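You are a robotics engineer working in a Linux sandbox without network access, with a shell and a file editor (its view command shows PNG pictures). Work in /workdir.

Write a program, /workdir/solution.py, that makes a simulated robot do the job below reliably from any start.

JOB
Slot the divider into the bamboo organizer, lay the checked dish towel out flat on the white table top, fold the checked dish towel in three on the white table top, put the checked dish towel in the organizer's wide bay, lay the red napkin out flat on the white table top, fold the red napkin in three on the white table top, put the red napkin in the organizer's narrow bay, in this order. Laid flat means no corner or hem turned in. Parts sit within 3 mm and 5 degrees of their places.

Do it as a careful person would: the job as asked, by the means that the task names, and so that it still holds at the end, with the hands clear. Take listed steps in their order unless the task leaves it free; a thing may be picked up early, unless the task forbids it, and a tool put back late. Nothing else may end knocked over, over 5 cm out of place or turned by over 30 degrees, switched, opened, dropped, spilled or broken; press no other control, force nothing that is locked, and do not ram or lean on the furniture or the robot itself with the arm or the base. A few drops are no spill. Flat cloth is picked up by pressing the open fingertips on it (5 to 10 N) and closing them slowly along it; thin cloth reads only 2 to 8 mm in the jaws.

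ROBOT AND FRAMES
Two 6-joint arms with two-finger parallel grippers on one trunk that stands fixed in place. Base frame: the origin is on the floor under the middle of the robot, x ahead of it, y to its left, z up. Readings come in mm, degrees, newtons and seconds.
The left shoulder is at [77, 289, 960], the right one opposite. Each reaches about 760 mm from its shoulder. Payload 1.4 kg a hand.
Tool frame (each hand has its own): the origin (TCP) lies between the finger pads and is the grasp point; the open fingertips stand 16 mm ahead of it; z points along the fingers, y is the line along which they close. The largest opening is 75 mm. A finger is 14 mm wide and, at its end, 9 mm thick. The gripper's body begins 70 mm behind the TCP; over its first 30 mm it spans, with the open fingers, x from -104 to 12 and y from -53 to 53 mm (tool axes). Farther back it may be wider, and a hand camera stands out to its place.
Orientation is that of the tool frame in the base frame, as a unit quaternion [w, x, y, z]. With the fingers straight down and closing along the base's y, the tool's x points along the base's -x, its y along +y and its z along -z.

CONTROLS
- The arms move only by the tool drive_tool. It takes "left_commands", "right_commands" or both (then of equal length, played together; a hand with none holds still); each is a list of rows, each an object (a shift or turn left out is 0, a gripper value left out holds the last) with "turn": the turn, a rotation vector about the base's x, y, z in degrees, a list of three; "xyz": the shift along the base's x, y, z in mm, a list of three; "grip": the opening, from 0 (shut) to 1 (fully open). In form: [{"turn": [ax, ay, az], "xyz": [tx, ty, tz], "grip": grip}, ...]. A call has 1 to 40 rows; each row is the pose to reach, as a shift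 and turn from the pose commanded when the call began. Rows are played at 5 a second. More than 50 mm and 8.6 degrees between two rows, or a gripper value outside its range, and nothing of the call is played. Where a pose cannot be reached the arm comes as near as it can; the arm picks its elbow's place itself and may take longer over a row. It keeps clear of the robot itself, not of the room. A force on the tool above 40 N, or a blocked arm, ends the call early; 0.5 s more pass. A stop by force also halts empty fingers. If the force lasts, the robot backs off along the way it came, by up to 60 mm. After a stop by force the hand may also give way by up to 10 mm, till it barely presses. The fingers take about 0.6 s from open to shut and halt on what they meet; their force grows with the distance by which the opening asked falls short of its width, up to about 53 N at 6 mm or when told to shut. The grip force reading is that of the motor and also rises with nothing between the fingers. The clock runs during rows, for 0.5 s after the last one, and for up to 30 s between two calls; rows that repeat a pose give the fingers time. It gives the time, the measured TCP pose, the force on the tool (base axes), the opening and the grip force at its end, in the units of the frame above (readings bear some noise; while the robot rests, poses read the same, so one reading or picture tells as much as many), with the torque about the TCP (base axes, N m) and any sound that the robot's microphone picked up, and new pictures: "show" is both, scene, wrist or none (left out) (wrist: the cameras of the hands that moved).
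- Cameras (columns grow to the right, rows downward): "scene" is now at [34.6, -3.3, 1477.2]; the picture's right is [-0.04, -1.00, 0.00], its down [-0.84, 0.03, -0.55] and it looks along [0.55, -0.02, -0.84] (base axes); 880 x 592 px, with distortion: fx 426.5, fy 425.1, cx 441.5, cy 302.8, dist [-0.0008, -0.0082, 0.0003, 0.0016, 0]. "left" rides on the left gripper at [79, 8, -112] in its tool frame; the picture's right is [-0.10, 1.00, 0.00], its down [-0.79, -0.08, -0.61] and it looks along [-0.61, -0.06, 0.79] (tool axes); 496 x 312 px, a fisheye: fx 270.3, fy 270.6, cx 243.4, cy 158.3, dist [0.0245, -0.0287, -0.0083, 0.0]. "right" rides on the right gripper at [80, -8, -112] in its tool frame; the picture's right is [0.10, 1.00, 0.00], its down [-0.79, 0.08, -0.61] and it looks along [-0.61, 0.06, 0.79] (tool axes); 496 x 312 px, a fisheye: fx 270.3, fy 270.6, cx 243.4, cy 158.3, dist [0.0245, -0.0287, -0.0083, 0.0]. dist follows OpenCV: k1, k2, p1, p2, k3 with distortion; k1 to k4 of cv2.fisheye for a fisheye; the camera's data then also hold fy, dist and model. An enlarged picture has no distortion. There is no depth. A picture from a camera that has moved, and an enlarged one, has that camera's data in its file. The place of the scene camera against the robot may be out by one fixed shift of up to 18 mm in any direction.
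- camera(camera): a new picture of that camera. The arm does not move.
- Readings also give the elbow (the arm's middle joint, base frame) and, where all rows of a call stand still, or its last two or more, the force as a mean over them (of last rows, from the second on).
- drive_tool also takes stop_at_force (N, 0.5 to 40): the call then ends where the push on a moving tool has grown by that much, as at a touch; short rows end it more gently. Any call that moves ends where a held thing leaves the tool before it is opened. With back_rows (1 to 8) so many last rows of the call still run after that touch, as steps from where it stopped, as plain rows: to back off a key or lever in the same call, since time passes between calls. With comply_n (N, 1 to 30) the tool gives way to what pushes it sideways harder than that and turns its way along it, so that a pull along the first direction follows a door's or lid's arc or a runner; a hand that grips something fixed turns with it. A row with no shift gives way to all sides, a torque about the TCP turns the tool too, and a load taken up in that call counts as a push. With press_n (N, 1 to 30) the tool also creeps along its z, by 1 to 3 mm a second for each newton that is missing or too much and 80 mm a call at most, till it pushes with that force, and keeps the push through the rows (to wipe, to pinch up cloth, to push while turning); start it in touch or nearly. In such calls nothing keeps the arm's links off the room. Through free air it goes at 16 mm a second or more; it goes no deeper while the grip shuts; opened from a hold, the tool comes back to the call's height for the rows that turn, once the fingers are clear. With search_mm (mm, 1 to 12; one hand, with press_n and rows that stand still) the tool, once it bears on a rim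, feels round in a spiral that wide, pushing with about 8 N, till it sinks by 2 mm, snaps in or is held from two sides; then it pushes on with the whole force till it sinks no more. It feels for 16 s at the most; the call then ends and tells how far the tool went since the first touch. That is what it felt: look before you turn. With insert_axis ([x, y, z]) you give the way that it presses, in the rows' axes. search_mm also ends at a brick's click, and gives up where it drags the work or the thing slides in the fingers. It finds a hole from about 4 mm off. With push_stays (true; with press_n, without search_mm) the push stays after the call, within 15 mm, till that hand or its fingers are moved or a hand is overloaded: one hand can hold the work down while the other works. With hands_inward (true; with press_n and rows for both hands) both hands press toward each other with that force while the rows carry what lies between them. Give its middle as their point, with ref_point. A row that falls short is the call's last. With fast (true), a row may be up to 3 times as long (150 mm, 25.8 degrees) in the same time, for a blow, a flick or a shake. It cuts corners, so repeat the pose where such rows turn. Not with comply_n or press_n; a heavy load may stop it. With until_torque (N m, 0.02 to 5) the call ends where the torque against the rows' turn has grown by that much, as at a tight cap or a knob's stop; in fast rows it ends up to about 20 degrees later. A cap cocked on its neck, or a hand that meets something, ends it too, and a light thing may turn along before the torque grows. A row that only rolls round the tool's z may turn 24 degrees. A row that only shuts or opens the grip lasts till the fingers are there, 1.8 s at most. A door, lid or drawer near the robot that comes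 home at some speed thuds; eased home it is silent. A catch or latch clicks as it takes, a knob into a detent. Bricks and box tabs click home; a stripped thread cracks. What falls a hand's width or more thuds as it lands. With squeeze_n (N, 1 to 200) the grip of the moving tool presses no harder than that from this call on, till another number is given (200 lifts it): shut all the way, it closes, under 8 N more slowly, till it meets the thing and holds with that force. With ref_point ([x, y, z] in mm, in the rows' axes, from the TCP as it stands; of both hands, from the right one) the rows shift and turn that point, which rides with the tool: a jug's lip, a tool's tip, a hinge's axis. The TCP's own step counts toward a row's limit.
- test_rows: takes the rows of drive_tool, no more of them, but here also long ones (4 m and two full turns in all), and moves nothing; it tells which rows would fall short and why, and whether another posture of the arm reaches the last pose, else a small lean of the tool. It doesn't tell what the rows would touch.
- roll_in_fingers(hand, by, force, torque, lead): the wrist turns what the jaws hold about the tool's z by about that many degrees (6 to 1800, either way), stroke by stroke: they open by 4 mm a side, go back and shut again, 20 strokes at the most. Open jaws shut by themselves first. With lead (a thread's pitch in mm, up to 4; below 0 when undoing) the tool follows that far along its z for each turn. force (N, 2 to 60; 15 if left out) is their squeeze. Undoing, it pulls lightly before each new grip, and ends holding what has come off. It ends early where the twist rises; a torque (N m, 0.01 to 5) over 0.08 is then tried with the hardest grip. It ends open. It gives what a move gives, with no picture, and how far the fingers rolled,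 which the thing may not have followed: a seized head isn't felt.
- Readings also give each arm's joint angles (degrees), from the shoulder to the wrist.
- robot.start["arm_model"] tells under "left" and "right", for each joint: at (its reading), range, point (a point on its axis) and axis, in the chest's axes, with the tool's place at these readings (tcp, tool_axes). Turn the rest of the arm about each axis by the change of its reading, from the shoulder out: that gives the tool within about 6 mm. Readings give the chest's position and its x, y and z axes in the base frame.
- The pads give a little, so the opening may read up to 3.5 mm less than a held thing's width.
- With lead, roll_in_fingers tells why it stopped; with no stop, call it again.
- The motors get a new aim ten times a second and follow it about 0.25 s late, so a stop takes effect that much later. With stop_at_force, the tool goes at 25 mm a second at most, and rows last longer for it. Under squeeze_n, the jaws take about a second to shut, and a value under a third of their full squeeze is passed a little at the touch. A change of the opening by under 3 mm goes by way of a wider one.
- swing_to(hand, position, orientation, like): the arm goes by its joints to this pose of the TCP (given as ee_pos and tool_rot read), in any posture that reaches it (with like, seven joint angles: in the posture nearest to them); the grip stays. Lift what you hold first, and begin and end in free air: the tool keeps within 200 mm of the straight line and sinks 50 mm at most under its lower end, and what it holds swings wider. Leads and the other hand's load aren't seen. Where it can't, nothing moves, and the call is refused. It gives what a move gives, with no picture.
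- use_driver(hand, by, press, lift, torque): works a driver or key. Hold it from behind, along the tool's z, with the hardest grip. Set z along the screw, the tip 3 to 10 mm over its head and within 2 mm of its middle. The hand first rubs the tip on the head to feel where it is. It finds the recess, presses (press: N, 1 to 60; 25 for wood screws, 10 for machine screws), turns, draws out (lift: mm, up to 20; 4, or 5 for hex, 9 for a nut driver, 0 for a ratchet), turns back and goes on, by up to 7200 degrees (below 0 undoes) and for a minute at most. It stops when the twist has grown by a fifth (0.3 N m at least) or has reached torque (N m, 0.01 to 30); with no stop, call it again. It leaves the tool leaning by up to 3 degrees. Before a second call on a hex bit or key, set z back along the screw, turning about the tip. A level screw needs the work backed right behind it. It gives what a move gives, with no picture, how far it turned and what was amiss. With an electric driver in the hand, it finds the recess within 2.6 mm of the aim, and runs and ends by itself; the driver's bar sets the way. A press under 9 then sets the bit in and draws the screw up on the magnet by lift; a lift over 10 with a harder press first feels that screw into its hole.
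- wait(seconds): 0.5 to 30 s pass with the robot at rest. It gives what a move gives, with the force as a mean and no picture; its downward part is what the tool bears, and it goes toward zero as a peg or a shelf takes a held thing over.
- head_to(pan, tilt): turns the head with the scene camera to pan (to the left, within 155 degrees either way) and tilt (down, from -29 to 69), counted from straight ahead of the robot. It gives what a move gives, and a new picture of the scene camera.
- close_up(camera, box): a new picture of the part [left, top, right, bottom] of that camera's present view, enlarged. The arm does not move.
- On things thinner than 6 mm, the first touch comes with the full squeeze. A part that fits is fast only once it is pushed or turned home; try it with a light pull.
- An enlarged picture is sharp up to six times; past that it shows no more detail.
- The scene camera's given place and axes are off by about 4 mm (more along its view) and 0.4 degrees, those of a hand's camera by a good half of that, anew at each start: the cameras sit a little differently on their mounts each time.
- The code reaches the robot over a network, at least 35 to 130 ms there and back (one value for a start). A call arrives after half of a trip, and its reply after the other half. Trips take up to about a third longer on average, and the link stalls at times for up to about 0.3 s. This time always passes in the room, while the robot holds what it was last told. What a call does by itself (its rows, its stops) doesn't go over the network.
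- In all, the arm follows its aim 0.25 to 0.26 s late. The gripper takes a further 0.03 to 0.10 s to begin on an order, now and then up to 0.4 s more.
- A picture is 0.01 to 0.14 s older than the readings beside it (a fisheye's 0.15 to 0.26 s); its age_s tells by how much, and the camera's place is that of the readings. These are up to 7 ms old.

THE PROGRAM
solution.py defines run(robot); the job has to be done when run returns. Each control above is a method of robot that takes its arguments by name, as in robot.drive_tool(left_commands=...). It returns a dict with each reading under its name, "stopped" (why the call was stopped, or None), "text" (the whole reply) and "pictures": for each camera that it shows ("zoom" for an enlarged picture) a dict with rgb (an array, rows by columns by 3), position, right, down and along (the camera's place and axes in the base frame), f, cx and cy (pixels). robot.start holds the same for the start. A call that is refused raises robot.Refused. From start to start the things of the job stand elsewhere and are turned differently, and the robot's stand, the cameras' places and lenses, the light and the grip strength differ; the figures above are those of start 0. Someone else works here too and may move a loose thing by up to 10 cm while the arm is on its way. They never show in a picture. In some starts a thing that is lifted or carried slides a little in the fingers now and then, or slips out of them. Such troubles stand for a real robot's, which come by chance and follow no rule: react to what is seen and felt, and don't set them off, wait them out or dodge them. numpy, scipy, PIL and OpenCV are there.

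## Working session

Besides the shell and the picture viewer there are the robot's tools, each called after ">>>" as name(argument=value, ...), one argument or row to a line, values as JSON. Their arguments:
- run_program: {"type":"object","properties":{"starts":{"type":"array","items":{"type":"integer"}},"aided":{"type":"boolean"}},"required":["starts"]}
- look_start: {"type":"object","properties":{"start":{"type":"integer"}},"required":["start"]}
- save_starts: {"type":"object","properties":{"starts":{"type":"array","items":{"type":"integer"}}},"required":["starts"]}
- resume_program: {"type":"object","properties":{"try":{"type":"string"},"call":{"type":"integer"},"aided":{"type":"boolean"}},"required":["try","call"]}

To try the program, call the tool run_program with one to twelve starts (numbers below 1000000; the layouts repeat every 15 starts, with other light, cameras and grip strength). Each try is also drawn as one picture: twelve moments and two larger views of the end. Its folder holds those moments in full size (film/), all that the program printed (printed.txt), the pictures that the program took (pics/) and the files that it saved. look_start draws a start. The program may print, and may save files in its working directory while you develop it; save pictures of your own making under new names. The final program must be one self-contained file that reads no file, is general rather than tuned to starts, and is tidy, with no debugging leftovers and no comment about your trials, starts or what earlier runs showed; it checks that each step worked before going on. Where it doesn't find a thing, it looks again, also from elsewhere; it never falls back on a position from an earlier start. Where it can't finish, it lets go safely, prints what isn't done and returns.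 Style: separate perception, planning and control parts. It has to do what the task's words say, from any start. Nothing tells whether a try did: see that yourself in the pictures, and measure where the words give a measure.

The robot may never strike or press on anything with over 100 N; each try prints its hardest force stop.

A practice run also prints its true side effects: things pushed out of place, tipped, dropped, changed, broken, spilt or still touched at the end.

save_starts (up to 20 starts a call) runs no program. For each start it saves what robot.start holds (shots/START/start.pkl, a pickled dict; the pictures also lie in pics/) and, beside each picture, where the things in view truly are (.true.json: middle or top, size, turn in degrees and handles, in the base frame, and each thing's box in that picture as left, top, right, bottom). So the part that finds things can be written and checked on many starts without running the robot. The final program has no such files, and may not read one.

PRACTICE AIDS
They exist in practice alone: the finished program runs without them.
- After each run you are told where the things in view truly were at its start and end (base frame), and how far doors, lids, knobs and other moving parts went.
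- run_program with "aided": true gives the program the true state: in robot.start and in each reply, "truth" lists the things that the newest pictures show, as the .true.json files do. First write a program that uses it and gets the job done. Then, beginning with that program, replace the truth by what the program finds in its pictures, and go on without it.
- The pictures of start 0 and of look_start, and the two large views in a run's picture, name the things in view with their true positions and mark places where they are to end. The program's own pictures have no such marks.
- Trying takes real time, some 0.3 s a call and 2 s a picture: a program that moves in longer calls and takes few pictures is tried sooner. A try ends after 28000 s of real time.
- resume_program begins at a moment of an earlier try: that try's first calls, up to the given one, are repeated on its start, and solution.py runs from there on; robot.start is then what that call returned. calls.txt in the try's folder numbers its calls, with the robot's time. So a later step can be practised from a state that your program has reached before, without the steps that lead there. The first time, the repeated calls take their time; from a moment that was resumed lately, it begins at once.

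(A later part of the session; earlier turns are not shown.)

```bash
cd /workdir; sed -n 125,225p src/b_see.py; cat src/c_plan.py
```

```text
    def __init__(self, picture, low, high, level, step=1.0):
        self.low, self.step = np.floor(np.asarray(low, float)[:2]), step
        xs, ys = (np.arange(self.low[i], high[i], step) for i in (0, 1))
        self.points = np.dstack(np.meshgrid(xs, ys, indexing="ij") + (np.full((len(xs), len(ys)), level),))
        pixels = picture.project(self.points)
        layers = [picture.sample(layer, pixels) for layer in (picture.warm, picture.red, picture.light)]
        self.seen = np.isfinite(layers[0])
        self.warm, self.red, self.light = (np.nan_to_num(layer).astype(np.float32) for layer in layers)
        self.wood = (self.warm > 0.45) & (self.red < 0.62 * self.warm) & (self.light > -1.9)

    def disc(self, radius):
        size = 2 * int(round(radius / self.step)) + 1
        return cv2.getStructuringElement(cv2.MORPH_ELLIPSE, (size, size))

    def morph(self, mask, operation, radius):
        pad = int(radius / self.step) + 2
        done = cv2.morphologyEx(np.pad(mask, pad).astype(np.uint8), operation, self.disc(radius))
        return done[pad:-pad, pad:-pad] > 0

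    def outlines(self, mask, least_area):
        """Counter-clockwise outlines of the mask's patches, the largest first."""
        found = cv2.findContours(mask.astype(np.uint8), cv2.RETR_EXTERNAL, cv2.CHAIN_APPROX_NONE)[0]
        lines = [self.low + self.step * contour[:, 0, ::-1] for contour in found]
        lines = [line if area(line) > 0 else line[::-1] for line in lines if abs(area(line)) >= least_area]
        return sorted(lines, key=area, reverse=True)

    def dye(self, cloth):
        """From 0 to 1, how strongly each cell shows the cloth's colour."""
        return np.clip(-self.warm / 0.6 if cloth.checked else (self.red - 0.55 * np.clip(self.warm, 0, 0.9)) / 0.5, 0, 1)

    def cloth_mask(self, cloth):
        dye = self.dye(cloth)
        if not cloth.checked:
            return self.morph(self.morph(dye > 0.5, cv2.MORPH_CLOSE, 4 + self.step), cv2.MORPH_OPEN, 1)
        blue = self.morph((dye > 0.75) & (self.light < -0.5), cv2.MORPH_OPEN, 1)
        hem_line = cv2.morphologyEx(self.light + self.warm, cv2.MORPH_BLACKHAT, self.disc(2)) > 0.2
        tinged = (hem_line | ((dye > 0.22) & (self.light < -0.2))) & self.morph(blue, cv2.MORPH_DILATE, 23)
        return self.morph(self.morph(tinged, cv2.MORPH_CLOSE, 13), cv2.MORPH_OPEN, 1)


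def area(line):
    return 0.5 * np.sum(line[:, 0] * np.roll(line[:, 1], -1) - line[:, 1] * np.roll(line[:, 0], -1))


def least_rectangle(points):
    """Centre, side lengths (the longer first) and bearing of the longer side."""
    centre, sides, angle = cv2.minAreaRect(np.asarray(points, np.float32))
    return np.array(centre), np.sort(sides)[::-1], wrap(angle + (0 if sides[0] >= sides[1] else 90), 180)


def robust_fit(misses, guess, spread, scales, firm=lambda values: [], start=None):
    """The values near `guess` that make most of `misses(values)` and all of `firm(values)` small."""
    guess = np.asarray(guess, float)
    values = guess if start is None else start
    for scale in scales:
        def cost(trial):
            miss = misses(trial) / scale
            return np.r_[0.5 * np.sign(miss) * np.sqrt(np.log1p(miss ** 2)), (trial - guess) / spread, firm(trial)]
        values = optimize.least_squares(cost, values, x_scale=spread, xtol=1e-4, ftol=1e-4, max_nfev=30).x
    return values


def wood_patches(view, eye, least_radius, apart_from=None):
    """Centre, sides and bearing of each wooden patch that lies wholly in the view, the largest first."""
    wood = ndimage.binary_fill_holes(view.wood)
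    if apart_from:
        wood &= apart_from.outside(eye, unit(view.points.reshape(-1, 3) - eye)).reshape(wood.shape) > 0.006
    lines = view.outlines(view.morph(wood, cv2.MORPH_OPEN, least_radius), 3000)
    patches = [least_rectangle(line) for line in lines if line[:, 1].max() < view.points[0, -1, 1] - view.step]
    return [(centre - 0.03 * (centre - eye[:2]), sides, yaw) for centre, sides, yaw in patches]


def wood_edge_rays(picture):
    """Rays through the edges where wood stands against the white table."""
    wood = picture.wood()
    found = cv2.findContours(wood.astype(np.uint8), cv2.RETR_LIST, cv2.CHAIN_APPROX_NONE)[0]
    cells = np.vstack([np.zeros((1, 2), int)] + [contour[::3, 0] for contour in found if len(contour) > 30])
    slope = np.gradient(cv2.GaussianBlur(wood.astype(np.float32), (0, 0), 2.5))
    outward = -unit(np.c_[slope[1][cells[:, 1], cells[:, 0]], slope[0][cells[:, 1], cells[:, 0]]])
    steps = np.linspace(-4, 4, 17)
    across = cells[:, None] + outward[:, None] * steps[:, None]
    blue, warm, light = (picture.sample(layer, across) for layer in (picture.rgb[..., 2], picture.warm, picture.light))
    clear = np.isfinite(blue).all(1) & (np.abs(warm[:, -1]) < 0.3) & (light[:, -1] > -1.0) & (blue[:, -1] > 1.5 * blue[:, 0])
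    clear[0] = False
    rise = np.clip(np.diff(blue[clear]), 0, None) ** 3
    offset = rise @ (steps[1:] + steps[:-1]) / 2 / rise.sum(1)
    return picture.rays(cells[clear] + outward[clear] * offset[:, None]) if clear.any() else np.zeros((0, 3))


def shade_edge_rays(picture, box):
    """Rays through the edges within wood that run like the box's silhouette, with the lighter side inward."""
    down, right = (ndimage.gaussian_filter(picture.light, 1.2, order=order) for order in ((1, 0), (0, 1)))
    edges = cv2.Canny(*((1000 * slope).astype(np.int16) for slope in (right, down)), 7, 12, L2gradient=True)
    rows, columns = np.nonzero((edges > 0) & ndimage.binary_erosion(picture.wood(), iterations=3))
    cells, lighter = np.c_[columns, rows][::3], unit(np.c_[right[rows, columns], down[rows, columns]])[::3]
    if not len(cells):
        return np.zeros((0, 3))
    rays = picture.rays(cells)
    inward = box.outside(picture.origin, rays) - box.outside(picture.origin, picture.rays(cells + lighter))
    return rays[inward * picture.focal > 0.75]



# ---------------------------------------------------------------------------------------------
# Planning
# ---------------------------------------------------------------------------------------------

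JOINT_MARGIN = 10.0
SLIDE_INSET, STRETCH = 22.0, 5.0
PLEAT_WIDTH, PLEAT_INSET, PLEAT_FROM_CORNER = 56.0, 13.0, 45.0
AIRING_FROM_CORNER = 58.0
SCOOP_WIDTH, SCOOP_INSET = 70.0, 25.0


def leant_apart(ways, gap=22.0):
    """The waypoints with each hand leant to its own side just as far as the arms need to pass each other."""
    def leant(poses, lean):
        return {hand: pose.turned([1, 0, 0], -SIDE[hand] * lean) for hand, pose in poses.items()}

    if len(ways) < 2:
        return ways
    steps = [dict(zip(ways, poses)) for poses in zip(*ways.values())]
    leans = [next((lean for lean in range(0, 24, 3) if arm_gap(
        {hand: within_reach(hand, pose) for hand, pose in leant(poses, lean).items()}) > gap), 24) for poses in steps]
    steps = [leant(poses, lean) for poses, lean in zip(steps, ndimage.maximum_filter1d(leans, 3))]
    return {hand: [poses[hand] for poses in steps] for hand in ways}


def exits(poses):
    """Ways up from these poses and out to the hands' own sides, the plainest first."""
    for rise, aside in product((80.0, 35.0), (0.0, 90.0)):
        ways = {}
        for hand, pose in poses.items():
            top = pose.shifted(UP * rise)
            out = at_height(heading(azimuth(hand, pose.tip) + 90 * SIDE[hand]), 0.3) * aside
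            ways[hand] = [top, top.shifted(out)]
        yield leant_apart(ways)


def clearance(pose, opening, obstacles):
    return min([box.distance(hand_points(pose, opening)).min() for box in obstacles], default=99.0)


def home_sheet(cloth, organizer, rest, front):
    """Where a cloth is to lie flat: beside the organizer, between the table's front edge and the divider's rest."""
    near = np.clip(rest.corners()[:, 0].min() - 18 - cloth.width, front + 8, front + 25)
    middle = organizer.corners()[:, 1].max() + 41 + TOWEL.length / 2 + (TOWEL.length - cloth.length) / 4
    return Sheet(np.array([near + cloth.width / 2, middle]), 0.0, cloth.width, cloth.length)


@dataclass
class Slide:
    """A fingertip presses on the cloth at `start` and takes it along the table to `end`."""
    start: np.ndarray
    end: np.ndarray
    flaw: float = 0.0


def corner_slides(sighting, goal):
    """For each corner of the goal, the slide that takes the cloth's fitting corner there."""
    slides = []
    for (ahead, across), place in zip(Sheet.SIGNS, goal.corners()):
        way = unit(ahead * goal.ahead + across * goal.across)
        tip = sighting.line[np.argmax(sighting.line @ way)]
        choice = [corner for corner in sighting.corners if corner.outward @ way > 0.35] + [Corner(tip, way, (), 5.0, 0)]
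        corner = max(choice, key=lambda c: c.point @ way + 40 * c.outward @ way - 25 * c.flaw)
        slides.append(Slide(sighting.inset(corner.point, -corner.outward, SLIDE_INSET / np.sqrt(2)),
                            place + (STRETCH - SLIDE_INSET) * way, corner.flaw))
    return slides


def slide_way(hand, slide, level, obstacles):
    """The hand's poses along a slide, as far as it can follow it; None where it cannot begin."""
    def fits(pose):
        return (joint_room(hand, pose) >= JOINT_MARGIN and pose.rot[2, 2] < -np.cos(np.radians(37))
                and clearance(pose, 0, obstacles) > 5)

    def pose_at(share, twist):
        place = slide.start + share * (slide.end - slide.start)
        return within_reach(hand, Pose(at_height(place, level), pointing(azimuth(hand, place) + twist, 12)), JOINT_MARGIN)

    shares = np.linspace(0, 1, 11)
    reach, twist = max(((len(list(takewhile(lambda share: fits(pose_at(share, twist)), shares))), twist)
                        for twist in (0, 45, -45, 90, -90)), key=lambda option: option[0])
    return [pose_at(share, twist) for share in shares * shares[reach - 1]] if reach else None


def plan_slides(sighting, goal, level, obstacles):
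    """The ways of one or both hands that spread the cloth most toward the goal; None where none would help."""
    slides = corner_slides(sighting, goal)
    ways = {(hand, i): slide_way(hand, slide, level, obstacles) for hand in SIDE for i, slide in enumerate(slides)}
    ways = {key: way for key, way in ways.items() if way}

    def worth(keys):
        starts, ends = (np.array([ways[key][end].tip for key in keys]) for end in (0, -1))
        opened = norm(ends[0] - ends[-1]) - norm(starts[0] - starts[-1])
        strain = sum(norm(ways[key][0].tip - FOOT[key[0]]) for key in keys) / len(keys) / 50
        return (np.minimum(norm(ends - starts), 120).sum() + 2 * np.clip(opened, -20, 30) - strain
                - 25 * sum(max(slides[i].flaw - 1.5, 0) for _, i in keys))

    pairs = [(a, b) for a, b in combinations(ways, 2) if a[0] != b[0] and norm(slides[a[1]].start - slides[b[1]].start) > 80]
    for keys in sorted([(key,) for key in ways] + pairs, key=worth, reverse=True):
        chosen = leant_apart({key[0]: ways[key] for key in keys}, 30)
        if len(keys) == 1 or all(arm_gap(dict(zip(chosen, poses))) > 25 for poses in zip(*chosen.values())):
            if all(joint_room(hand, pose) > JOINT_MARGIN / 2 for hand in chosen for pose in chosen[hand]):
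                return chosen
    return None


@dataclass
class Pinch:
    """Open fingertips come down about `spot` and close along `inward`; with `scoop`, the inner one stands still."""
    hand: str
    spot: np.ndarray
    inward: np.ndarray
    yaw: float
    pitch: float
    width: float = PLEAT_WIDTH
    scoop: bool = False
    cost: float = 0.0

    def pose(self, height, roll=0.0):
        """The hand over the spot; a positive roll lowers the inner fingertip."""
        return Pose(at_height(self.spot, height), pointing(self.yaw, self.pitch, -roll * np.sign(
            heading(self.yaw + 90) @ self.inward)))


def pinch_options(hand, spot, facing, level, obstacles, slant=30.0, best_pitch=28.0, inward=None, **shape):
    """The ways in which a hand that faces about this bearing can pinch at a spot, the easiest first."""
    options = []
    for skew, pitch in product(np.arange(-slant, slant + 1, 15.0), np.arange(2.0, 38.5, 6.0)):
        closing = heading(facing + skew + 90)
        closing *= 1 if inward is None else np.sign(closing @ inward)
        pinch = Pinch(hand, np.asarray(spot, float), closing, facing + skew, pitch, **shape)
        pose = pinch.pose(level)
        if min(joint_room(hand, pose), joint_room(hand, pinch.pose(level + 25))) < JOINT_MARGIN or stand_room(pose) < 6:
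            continue
        room = clearance(pose, pinch.width, obstacles)
        if room > 3:
            pinch.cost = (skew / 25) ** 2 + ((pitch - best_pitch) / 25) ** 2 + max(12 - room, 0) / 12
            options.append(pinch)
    return sorted(options, key=lambda pinch: pinch.cost)


def best_pair(options, level):
    """One pinch for each hand, such that the arms keep well apart; gives the cost and the pinches."""
    balls = {hand: [arm_balls(hand, pinch.pose(level + 10)) for pinch in options[hand]] for hand in SIDE}
    best = np.inf, None
    for (left, left_balls), (right, right_balls) in product(*(zip(options[hand], balls[hand]) for hand in SIDE)):
        if left.cost + right.cost < best[0]:
            gap = gap_between(left_balls, right_balls)
            cost = left.cost + right.cost + (max(45 - gap, 0) / 18) ** 2
            if gap > 18 and cost < best[0]:
                best = cost, {"left": left, "right": right}
    return best


def plan_hem_hold(sighting, level, obstacles):
    """Two pinches on the soundest hem, beside its corners; None where the hands can take no hem."""
    best = np.inf, None
    corners = sorted(sighting.corners, key=lambda corner: corner.flaw)[:6]
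    for left, right in permutations(corners, 2):
        chord, cloth = left.point - right.point, sighting.cloth
        facing = wrap(bearing(chord) - 90)
        offsets = (sighting.line - right.point) @ heading(facing)
        bulge = min(offsets.max(), -offsets.min())
        cost = (left.flaw + right.flaw + bulge / 20 + abs(norm(chord) - cloth.length) / 40 + abs(facing) / 90
                + (offsets.mean() > 0))
        if cost > best[0] or norm(chord) < 190 or abs(facing) > 125:
            continue
        options = {}
        for hand, corner in (("left", left), ("right", right)):
            along, side = sorted(corner.edges, key=lambda edge: SIDE[hand] * edge @ chord)
            spot = sighting.inset(corner.point + PLEAT_FROM_CORNER * along, side, PLEAT_INSET)
            options[hand] = pinch_options(hand, spot, bearing(along) + 90 * SIDE[hand], level, obstacles, 15, inward=along)
        strain, pinches = best_pair(options, level)
        if cost + strain / 3 < best[0]:
            best = cost + strain / 3, pinches
    return best[1]


def plan_airing(sighting, aired, level, obstacles):
    """A pinch beside the corner where most cloth is turned in; `aired` counts the tries at each hem end."""
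    ends = sighting.hem_ends()
    for i in sorted(range(len(ends)), key=lambda i: 8 * aired[i] - ends[i].missing):
        spot = sighting.inset(ends[i].point + AIRING_FROM_CORNER * ends[i].along, ends[i].side, PLEAT_INSET)
        options = [pinch for hand in SIDE for way in (90, -90) for pinch in pinch_options(
            hand, spot, bearing(ends[i].along) + way, level, obstacles, 15, inward=ends[i].along)]
        if options:
            aired[i] += 1
            return min(options, key=lambda pinch: pinch.cost + norm(spot - FOOT[pinch.hand][:2]) / 300)
    return None


def plan_crease_hold(sighting, level, obstacles):
    """Pinches at both ends of the crease a third of the way in from the cloth's left hem."""
    sheet, pairs = sighting.sheet, []
    for near in SIDE:
        options = {}
        for hand in SIDE:
            end = -1 if hand == near else 1
            spot = sighting.inset(sheet.point(end * sheet.depth / 2, sheet.span / 6), -end * sheet.ahead, PLEAT_INSET)
            options[hand] = pinch_options(hand, spot, sheet.yaw, level, obstacles)
        pairs.append(best_pair(options, level))
    return min(pairs, key=lambda pair: pair[0])[1]


def fold_arc(panel):
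    """Places (to the left, up) through which the held crease goes over onto the right hem, laying three layers."""
    pivot, radius = 47.0 - panel, panel - 20.0
    arc = [(pivot + share * radius * np.cos(np.radians(angle)), share * radius * np.sin(np.radians(angle)))
           for angle, share in ((42, 1.05), (73, 0.97), (101, 0.9), (139, 0.86))]
    landing = 65.0 - 2 * panel
    return [(10.0, 15.0), (30.0, 25.0)] + arc + [(landing + 10, 24.0), (landing, 15.0)]


def plan_scoop(sighting, level, obstacles, front):
    """A pinch of the right hand that takes all layers at the folded strip's near end."""
    sheet = sighting.sheet
    spot = sighting.inset(sheet.point(-sheet.depth / 2, 0), sheet.ahead, 0) + SCOOP_INSET * sheet.ahead
    spot[0] = max(spot[0], front + 2 + SCOOP_WIDTH / 2)
    options = pinch_options("right", spot, sheet.yaw + 90, level, obstacles, 0, 18, sheet.ahead, width=SCOOP_WIDTH, scoop=True)
    return options[0] if options else None


def stowing_ways(start, sheet, bay, level):
    """Lift the strip by its near end, turn it round in front of the bay, and draw it in over the near wall."""
    hanging = sheet.depth - 45

    def over_bay(ahead, height):
        return Pose(at_height(bay.point(ahead, 0), level + height), pointing(bay.yaw - 90))

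    rising = [Pose(start.tip + at_height(ahead * sheet.ahead - aside * sheet.across, height), pointing(sheet.yaw + 90, 10))
              for ahead, aside, height in ((40, 0, 0.45 * hanging), (140, 30, hanging + 85))]
    front = over_bay(-bay.depth / 2 - 40, hanging + 85)
    turning = [rising[-1].toward(front, 0.5), front, over_bay(-bay.depth / 2 - 40, 0.6 * hanging + 45)]
    turning[0] = Pose(turning[0].tip + [25, 0, 0], pointing(bay.yaw))
    end = sheet.depth / 2 - 60
    return rising, turning, [over_bay(-85, 80), over_bay(end - 6, 22), over_bay(end, 14)]


@dataclass
class DividerGrasp:
    """The open hand at the divider's top edge, the shut hand, and the divider as it then stands."""
    open_pose: Pose
    shut_pose: Pose
    divider: Box


def plan_divider_grasp(divider):
    """Grip the top edge near its middle; where the arm must lean across the divider, this tips toward the hand."""
    along = divider.rot[:, 0] * np.sign(divider.rot[1, 0])
    away, yaw = np.cross(along, UP), bearing(along)
    leans = [turn(-along, lean) for lean in range(0, 58, 2)]
    best = np.inf, None
    for pitch, offset in product((28.0, 20.0), (0.0, 12.0, 24.0)):
        rot, top = pointing(yaw, pitch), divider.point([0, 0, DIVIDER_SIZE[2] / 2]) - along * offset
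        hinge = top - away * REST_SIZE[1] / 2 - UP * (DIVIDER_SIZE[2] + REST_FLOOR)
        opened = [Pose(top - lean @ (13 * UP + 10 * (lean @ away)[2] * away), lean @ rot) for lean in leans]
        shut = [Pose(hinge + lean @ (top - 23 * UP - hinge), lean @ rot) for lean in leans]
        first, second = (next((i for i, pose in enumerate(poses) if joint_room("right", pose) > 5), np.inf)
                         for poses in (opened, shut))
        if first + second + offset / 10 < best[0]:
            tipped = Box(hinge + leans[second] @ (divider.centre - hinge), leans[second] @ turn(UP, yaw), DIVIDER_SIZE)
            best = first + second + offset / 10, DividerGrasp(opened[first], shut[second], tipped)
    return best[1]


def leading_end(seat, gap, depth, tilt=3.0):
    """The tilted divider with its near, lower corner `gap` from the near wall and `depth` under the rim."""
    corner = DIVIDER_SIZE * [-0.5, 0, -0.5]
    return seat.moved([gap + ORGANIZER_WALL - ORGANIZER_SIZE[0] / 2, 0, corner[2] + RIM - depth], pitch=-tilt).moved(-corner)


class Carried:
    """A box in a hand."""

    def __init__(self, pose, box):
        self.offset, self.rot, self.size = (box.centre - pose.tip) @ pose.rot, pose.rot.T @ box.rot, box.size

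    def box(self, pose):
        return Box(pose.tip + pose.rot @ self.offset, pose.rot @ self.rot, self.size)

    def pose(self, box):
        rot = box.rot @ self.rot.T
        return Pose(box.centre - rot @ self.offset, rot)
```

```bash
cd /workdir; cat src/d_ctl.py src/e_look.py
```

```text
# ---------------------------------------------------------------------------------------------
# Control
# ---------------------------------------------------------------------------------------------

FAST, CARRY, SLOW = 210.0, 120.0, 40.0
PRESS_GIVE = 1.8
ROWS_PER_SECOND, ROWS_PER_CALL, ROW_TURN = 5.0, 40, 7.5
PARKED = {hand: Pose(np.array([250.0, 400.0 * side, 1005.0]), pointing(25 * side, 5)) for hand, side in SIDE.items()}


class Arms:
    """Both arms, moved in true poses and kept clear of each other."""

    def __init__(self, robot):
        self.robot = robot
        self.state = dict(robot.start)
        self.settled = True
        self.errors = {hand: ArmErrors(hand) for hand in SIDE}

    def call(self, control, **arguments):
        try:
            reply = getattr(self.robot, control)(**arguments)
        except self.robot.Refused as refusal:
            raise Setback(f"{control} was refused: {refusal}") from refusal
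        self.state.update(reply)
        self.settled = control == "wait" or (self.settled and control != "drive_tool")
        return reply

    def reading(self, hand):
        w, x, y, z = self.state[hand + "_tool_rot"]
        rot = Rotation.from_quat([x, y, z, w]).as_matrix()
        return Pose(np.array(self.state[hand + "_ee_pos"]) + FINGER_REACH * rot[:, 2], rot)

    def pose(self, hand):
        return self.errors[hand].correct(self.reading(hand))

    def force(self, hand):
        return np.array(self.state[hand + "_wrist_force"], float)

    def opening(self, hand):
        return self.state[hand + "_opening"]

    def hand_picture(self, hand):
        """A picture from the hand's camera, taken once the hand is at rest."""
        if not self.settled:
            self.call("wait", seconds=0.8)
        data = self.call("camera", camera=hand)["pictures"][hand]
        return Picture(data).remount(self.reading(hand), self.pose(hand))

    def aim(self, hand, pose):
        """The reading at which the hand truly stands at the pose, leant if reaching needs it."""
        return within_reach(hand, self.errors[hand].correct(pose, -1), 4.0)

    def play(self, rows, grips=None, **options):
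        """Drive through read poses, one a row; gives why it stopped early, or None.

        `grips` gives a hand one opening (mm), or one for each row.
        """
        count, first, origins = len(next(iter(rows.values()))), 0, None
        while first < count:
            origins, last, commands = origins or {hand: self.reading(hand) for hand in rows}, first + ROWS_PER_CALL, {}
            for hand, poses in rows.items():
                lines = [{"xyz": (pose.tcp - origins[hand].tcp).tolist(),
                          "turn": turn_between(origins[hand].rot, pose.rot).tolist()} for pose in poses[first:last]]
                if grips and hand in grips:
                    for line, width in zip(lines, np.broadcast_to(grips[hand], count)[first:]):
                        line["grip"] = float(width / FULL_OPENING)
                commands[hand + "_commands"] = lines
            reply = self.call("drive_tool", **commands, **options)
            if reply["stopped"]:
                return reply["stopped"]
            short = re.search(r"as far as the arm can: row (\d+)", reply["text"])
            first = first + int(short.group(1)) if short else min(last, count)
            origins = None if short else {hand: poses[first - 1] for hand, poses in rows.items()}
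        return None

    def route(self, ways, speed):
        """Rows through the waypoints, at these speeds (mm/s) for the legs, eased in and out."""
        here = {hand: self.pose(hand) for hand in ways}
        track, clock = [{hand: self.reading(hand) for hand in ways}], [0.0]
        legs = len(next(iter(ways.values())))
        for leg, leg_speed in enumerate(np.broadcast_to(speed, legs)):
            goal = {hand: ways[hand][leg] for hand in ways}
            parts = 1 + int(max(max(norm(goal[h].tip - here[h].tip) / 25, norm(turn_between(here[h].rot, goal[h].rot)) / 8)
                                for h in ways))
            for part in range(1, parts + 1):
                last, step = track[-1], {h: self.aim(h, here[h].toward(goal[h], part / parts)) for h in ways}
                clock.append(clock[-1] + 1e-3 + max(
                    max(norm(step[h].tcp - last[h].tcp) * ROWS_PER_SECOND / leg_speed,
                        norm(turn_between(last[h].rot, step[h].rot)) / ROW_TURN) for h in ways))
                track.append(step)
            here = goal
        count, paces = 0, np.zeros(0)
        while paces.sum() < clock[-1]:
            count += 1
            paces = np.minimum(1.0, 0.45 * np.minimum(np.arange(count) + 1, count - np.arange(count)))
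        marks = np.interp(np.cumsum(paces) * clock[-1] / paces.sum(), clock, np.arange(len(clock)))
        firsts = np.minimum(marks.astype(int), len(track) - 2)
        return {h: [track[i][h].toward(track[i + 1][h], mark - i) for i, mark in zip(firsts, marks)] for h in ways}

    def keeps_apart(self, rows):
        standing = {hand: self.pose(hand) for hand in SIDE}
        least = min(3.0, arm_gap(standing) - 5)
        return all(arm_gap({**standing, **{h: self.errors[h].correct(pose) for h, pose in zip(rows, poses)}}) > least
                   for poses in zip(*rows.values()))

    def move(self, ways, speed=FAST, grips=None, hold=0, **options):
        """Move hands through lists of true poses; a Setback if they would meet or do not arrive."""
        rows = {hand: poses + poses[-1:] * hold for hand, poses in self.route(ways, speed).items()}
        if not self.keeps_apart(rows):
            raise Setback("the arms would come too near each other")
        stopped = self.play(rows, grips, **options)
        if stopped and "left the tool" in stopped:
            raise Setback("the held thing slipped out")
        if stopped:
            raise Setback(stopped)
        if max(norm(self.reading(hand).tip - rows[hand][-1].tip) for hand in rows) > 50:
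            raise Setback("a hand did not arrive")

    def shift(self, shifts, speed=SLOW, **options):
        self.move({hand: [self.pose(hand).shifted(shift)] for hand, shift in shifts.items()}, speed, **options)

    def stand(self, hands, rows, grips=None, **options):
        return self.play({hand: [self.reading(hand)] * rows for hand in hands}, grips, **options)

    def first_clear(self, choice, speed, **options):
        """Move along the first of these sets of ways on which the arms keep apart."""
        for ways in choice:
            if self.keeps_apart(self.route(ways, speed)):
                return self.move(ways, speed, **options)
        raise Setback("the arms find no way past each other")

    def approach(self, goals, grips):
        """Come down on these poses from above."""
        choice = ({hand: ways[hand][::-1] + [goals[hand]] for hand in goals} for ways in exits(goals))
        self.first_clear(choice, [FAST, CARRY, CARRY], grips=grips, hold=1)

    def park(self):
        """Rise and draw back out of the scene camera's view."""
        poses = {hand: self.pose(hand) for hand in SIDE if norm(self.pose(hand).tip - PARKED[hand].tip) > 30}
        if not poses:
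            return
        direct = [{hand: [pose, pose] for hand, pose in poses.items()}] * all(
            pose.tip[2] > PARKED[hand].tip[2] - 100 for hand, pose in poses.items())
        choice = ({hand: ways[hand] + [PARKED[hand]] for hand in poses} for ways in direct + list(exits(poses)))
        self.first_clear(choice, [CARRY, FAST, FAST])

    def touch_down(self, hands, press):
        """Let the fingertips sink till they bear on what is below them with about `press` newtons."""
        for _ in range(5):
            before = {hand: self.reading(hand).tip[2] for hand in hands}
            self.press({hand: [self.reading(hand)] * 4 for hand in hands}, press)
            if all(before[h] - self.reading(h).tip[2] < 2 or self.force(h)[2] > max(0.8 * press, 5) for h in hands):
                return
        raise Setback("the fingers meet nothing below them")

    def press(self, rows, press, grips=None):
        """Play rows while the fingertips keep pressing down."""
        stopped = self.play(rows, grips, press_n=press, insert_axis=[0, 0, -1])
        if stopped and "left the tool" not in stopped:
            raise Setback(stopped)

    def slide(self, ways, press=3.5, speed=80.0):
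        """Set the shut fingertips down at the ways' beginnings and draw them along, pressing lightly."""
        self.approach({hand: way[0].shifted(UP * 20) for hand, way in ways.items()}, {hand: 0 for hand in ways})
        self.move({hand: [way[0].shifted(UP * 6)] for hand, way in ways.items()}, SLOW)
        self.touch_down(ways, press)
        offsets = {hand: self.pose(hand).tip - way[0].tip for hand, way in ways.items()}
        rows = self.route({hand: [pose.shifted(offsets[hand]) for pose in way[1:]] for hand, way in ways.items()}, speed)
        self.press({hand: poses + poses[-1:] for hand, poses in rows.items()}, press)
        self.shift({hand: UP * 18 for hand in ways}, 60)

    def work_fingers(self, pinches, shares, press):
        """Open or shut the pressing fingers through these shares of their pinch's width."""
        rows = {}
        for hand, pinch in pinches.items():
            widths = pinch.width * np.asarray(shares)
            travel = pinch.scoop * (self.opening(hand) - widths) / 2 + 0.3 * np.arange(len(widths))
            rows[hand] = [self.reading(hand).shifted(at_height(pinch.inward * step, 0)) for step in travel]
        self.press(rows, press, {hand: pinch.width * np.asarray(shares) for hand, pinch in pinches.items()})

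    def gather(self, pinches, press):
        """Press the open fingertips on the cloth, shut them slowly along it and lift a little."""
        self.touch_down(pinches, press)
        self.work_fingers(pinches, (0.8, 0.6, 0.4, 0.2, 0, 0), press)
        self.play(self.route({hand: [self.pose(hand).shifted(UP * 12)] for hand in pinches}, 30))

    def smooth_out(self, pinches, press=6.0):
        """Let go by undoing the pinch, which presses the gathered cloth flat again."""
        self.touch_down(pinches, press)
        self.work_fingers(pinches, (0.2, 0.4, 0.6, 0.8, 1, 1, 1), press)
        self.shift({hand: UP * 25 for hand in pinches}, 60)


# ---------------------------------------------------------------------------------------------
# Looking about
# ---------------------------------------------------------------------------------------------

class Station:
    """The robot at its table: it looks, and keeps what it has found."""
    GAZES = ((0.0, 56.0), (-25.0, 54.0), (25.0, 54.0), (0.0, 44.0))

    def __init__(self, robot):
        self.arms = Arms(robot)
        self.gaze = self.scene = self.organizer = self.rest = self.front = self.slot = None
        self.level = TABLE_HEIGHT

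    @property
    def obstacles(self):
        return [box for box in (self.organizer, self.rest) if box]

    def overview(self):
        self.scene = Picture(self.arms.call("camera", camera="scene")["pictures"]["scene"])
        return self.scene

    def close_up(self, points, margin=10):
        pixels, size = self.scene.project(np.array(points, float)), np.array(self.scene.rgb.shape[1::-1])
        box = np.r_[np.clip(pixels.min(0) - margin, 0, size - 20), np.clip(pixels.max(0) + margin, 20, size)]
        return Picture(self.arms.call("close_up", camera="scene", box=[int(v) for v in box])["pictures"]["zoom"])

    def whole_view(self):
        return TopView(self.scene, (200, -650), (950, 600), self.level, 3.0)

    def search(self, find, *what):
        """Take the hands out of the view and find a thing; where it is not found, look again with the head turned."""
        self.arms.park()
        for gaze in self.GAZES:
            if gaze != self.gaze:
                self.arms.call("head_to", pan=gaze[0], tilt=gaze[1])
                self.gaze = gaze
            self.overview()
            try:
                return find(*what)
            except Setback:
                if gaze == self.GAZES[-1]:
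                    raise

    def find_organizer(self):
        """Fit the organizer where it last stood, else wherever a wooden patch of its size shows."""
        guesses = [[*box.centre[:2], box.yaw] for box in [self.organizer] if box]
        for centre, sides, yaw in wood_patches(self.whole_view(), self.scene.origin, 45):
            if norm(sides - ORGANIZER_SIZE[:2] - 20) < 70:
                guesses.append([*centre, wrap(yaw, 90)])
        for x, y, yaw in guesses:
            picture = self.close_up(Box.standing([x, y], self.level, yaw, ORGANIZER_SIZE + 20).corners())
            values, agreeing = fit_boxes(picture, lambda v: [Box.standing(v[:2], v[3], v[2], ORGANIZER_SIZE)],
                                         [x, y, yaw, self.level], [20, 20, 5, 0.01 if self.organizer else 15], 30)
            if agreeing > 600:
                self.organizer, self.level = Box.standing(values[:2], values[3], values[2], ORGANIZER_SIZE), values[3]
                return picture
        raise Setback("the organizer is not in view")

    def survey(self):
        """Find the organizer, the side of its slot and the table's front edge."""
        picture = self.find_organizer()
        self.slot = slot_side(picture, self.organizer)
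        self.front = front_edge(self.whole_view())

    def loose_wood(self):
        return wood_patches(self.whole_view(), self.scene.origin, 6, self.organizer)

    def find_divider(self):
        """The divider and the rest in which it stands."""
        for centre, sides, yaw in self.loose_wood():
            if 200 < sides[0] < 360 and 25 < sides[1] < 110:
                guess = [*centre, yaw, 0]
                picture = self.close_up(divider_in_rest(guess, self.level)[0].corners(), 20)
                values, agreeing = fit_boxes(picture, lambda v: divider_in_rest(v, self.level), guess, [20, 20, 5, 20], 25)
                if agreeing > 380:
                    return divider_in_rest(values, self.level)
        raise Setback("the divider is not in view")

    def find_rest(self):
        """Note where the empty rest stands, if it shows."""
        for centre, sides, yaw in self.loose_wood():
            if norm(sides - REST_SIZE[:2] - 12) < 30:
                picture = self.close_up(Box.standing(centre, self.level, yaw, REST_SIZE + 30).corners())
                values, agreeing = fit_boxes(picture, lambda v: [Box.standing(v[:2], self.level, v[2], REST_SIZE)],
                                             [*centre, yaw], [10, 10, 5], 15)
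                if agreeing > 150:
                    self.rest = Box.standing(values[:2], self.level, values[2], REST_SIZE)

    def measure_divider(self, guess, gate):
        self.overview()
        return fit_divider(self.close_up(guess.corners(), 15 + gate // 2), guess, gate)

    def seat(self):
        """The divider as it stands in the slot."""
        height = ORGANIZER_FLOOR + (DIVIDER_SIZE[2] - ORGANIZER_SIZE[2]) / 2
        return Box(self.organizer.point([0, self.slot * SLOT_OFFSET, height]), self.organizer.rot, DIVIDER_SIZE)

    def bay(self, cloth):
        """The floor of the bay that the cloth belongs in."""
        side = -self.slot if cloth.wide_bay else self.slot
        wall = side * (ORGANIZER_SIZE[1] / 2 - ORGANIZER_WALL)
        divider = self.slot * SLOT_OFFSET + side * DIVIDER_SIZE[1] / 2
        return Sheet(self.organizer.point([0, (wall + divider) / 2, 0])[:2], self.organizer.yaw,
                     ORGANIZER_SIZE[0] - 2 * ORGANIZER_WALL, abs(wall - divider))

    def home(self, cloth):
        return home_sheet(cloth, self.organizer, self.rest, self.front)

    def find_cloth(self, cloth, height=1.0):
        """The cloth's outline, taken to lie this high over the table."""
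        view = TopView(self.scene, (200, -650), (950, 600), self.level + height, 3.0)
        lines = view.outlines(view.cloth_mask(cloth), 1500)
        if not lines:
            raise Setback(f"the {cloth.name} is not in view")
        points = np.vstack([line for line in lines if norm(line.mean(0) - lines[0].mean(0)) < cloth.length])
        low, high = points.min(0) - 35, points.max(0) + 35
        self.picture = self.close_up([[x, y, self.level + height] for x in (low[0], high[0]) for y in (low[1], high[1])], 0)
        view = TopView(self.picture, low, high, self.level + height)
        lines = view.outlines(view.cloth_mask(cloth), 1500)
        if not lines:
            raise Setback(f"the {cloth.name} is not clear in the picture")
        return Sighting(cloth, view, lines[0])

    def free_spot(self, wish):
        """The bare place on the table nearest to `wish`."""
        view = self.whole_view()
        bare = view.seen & (np.abs(view.warm) < 0.2) & (view.light > -0.7)
        places = view.points[view.morph(view.morph(bare, cv2.MORPH_CLOSE, 3), cv2.MORPH_ERODE, 36)][:, :2]
        if not len(places):
            raise Setback("there is no bare place on the table")
        return places[np.argmin(norm(places - wish))]
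```

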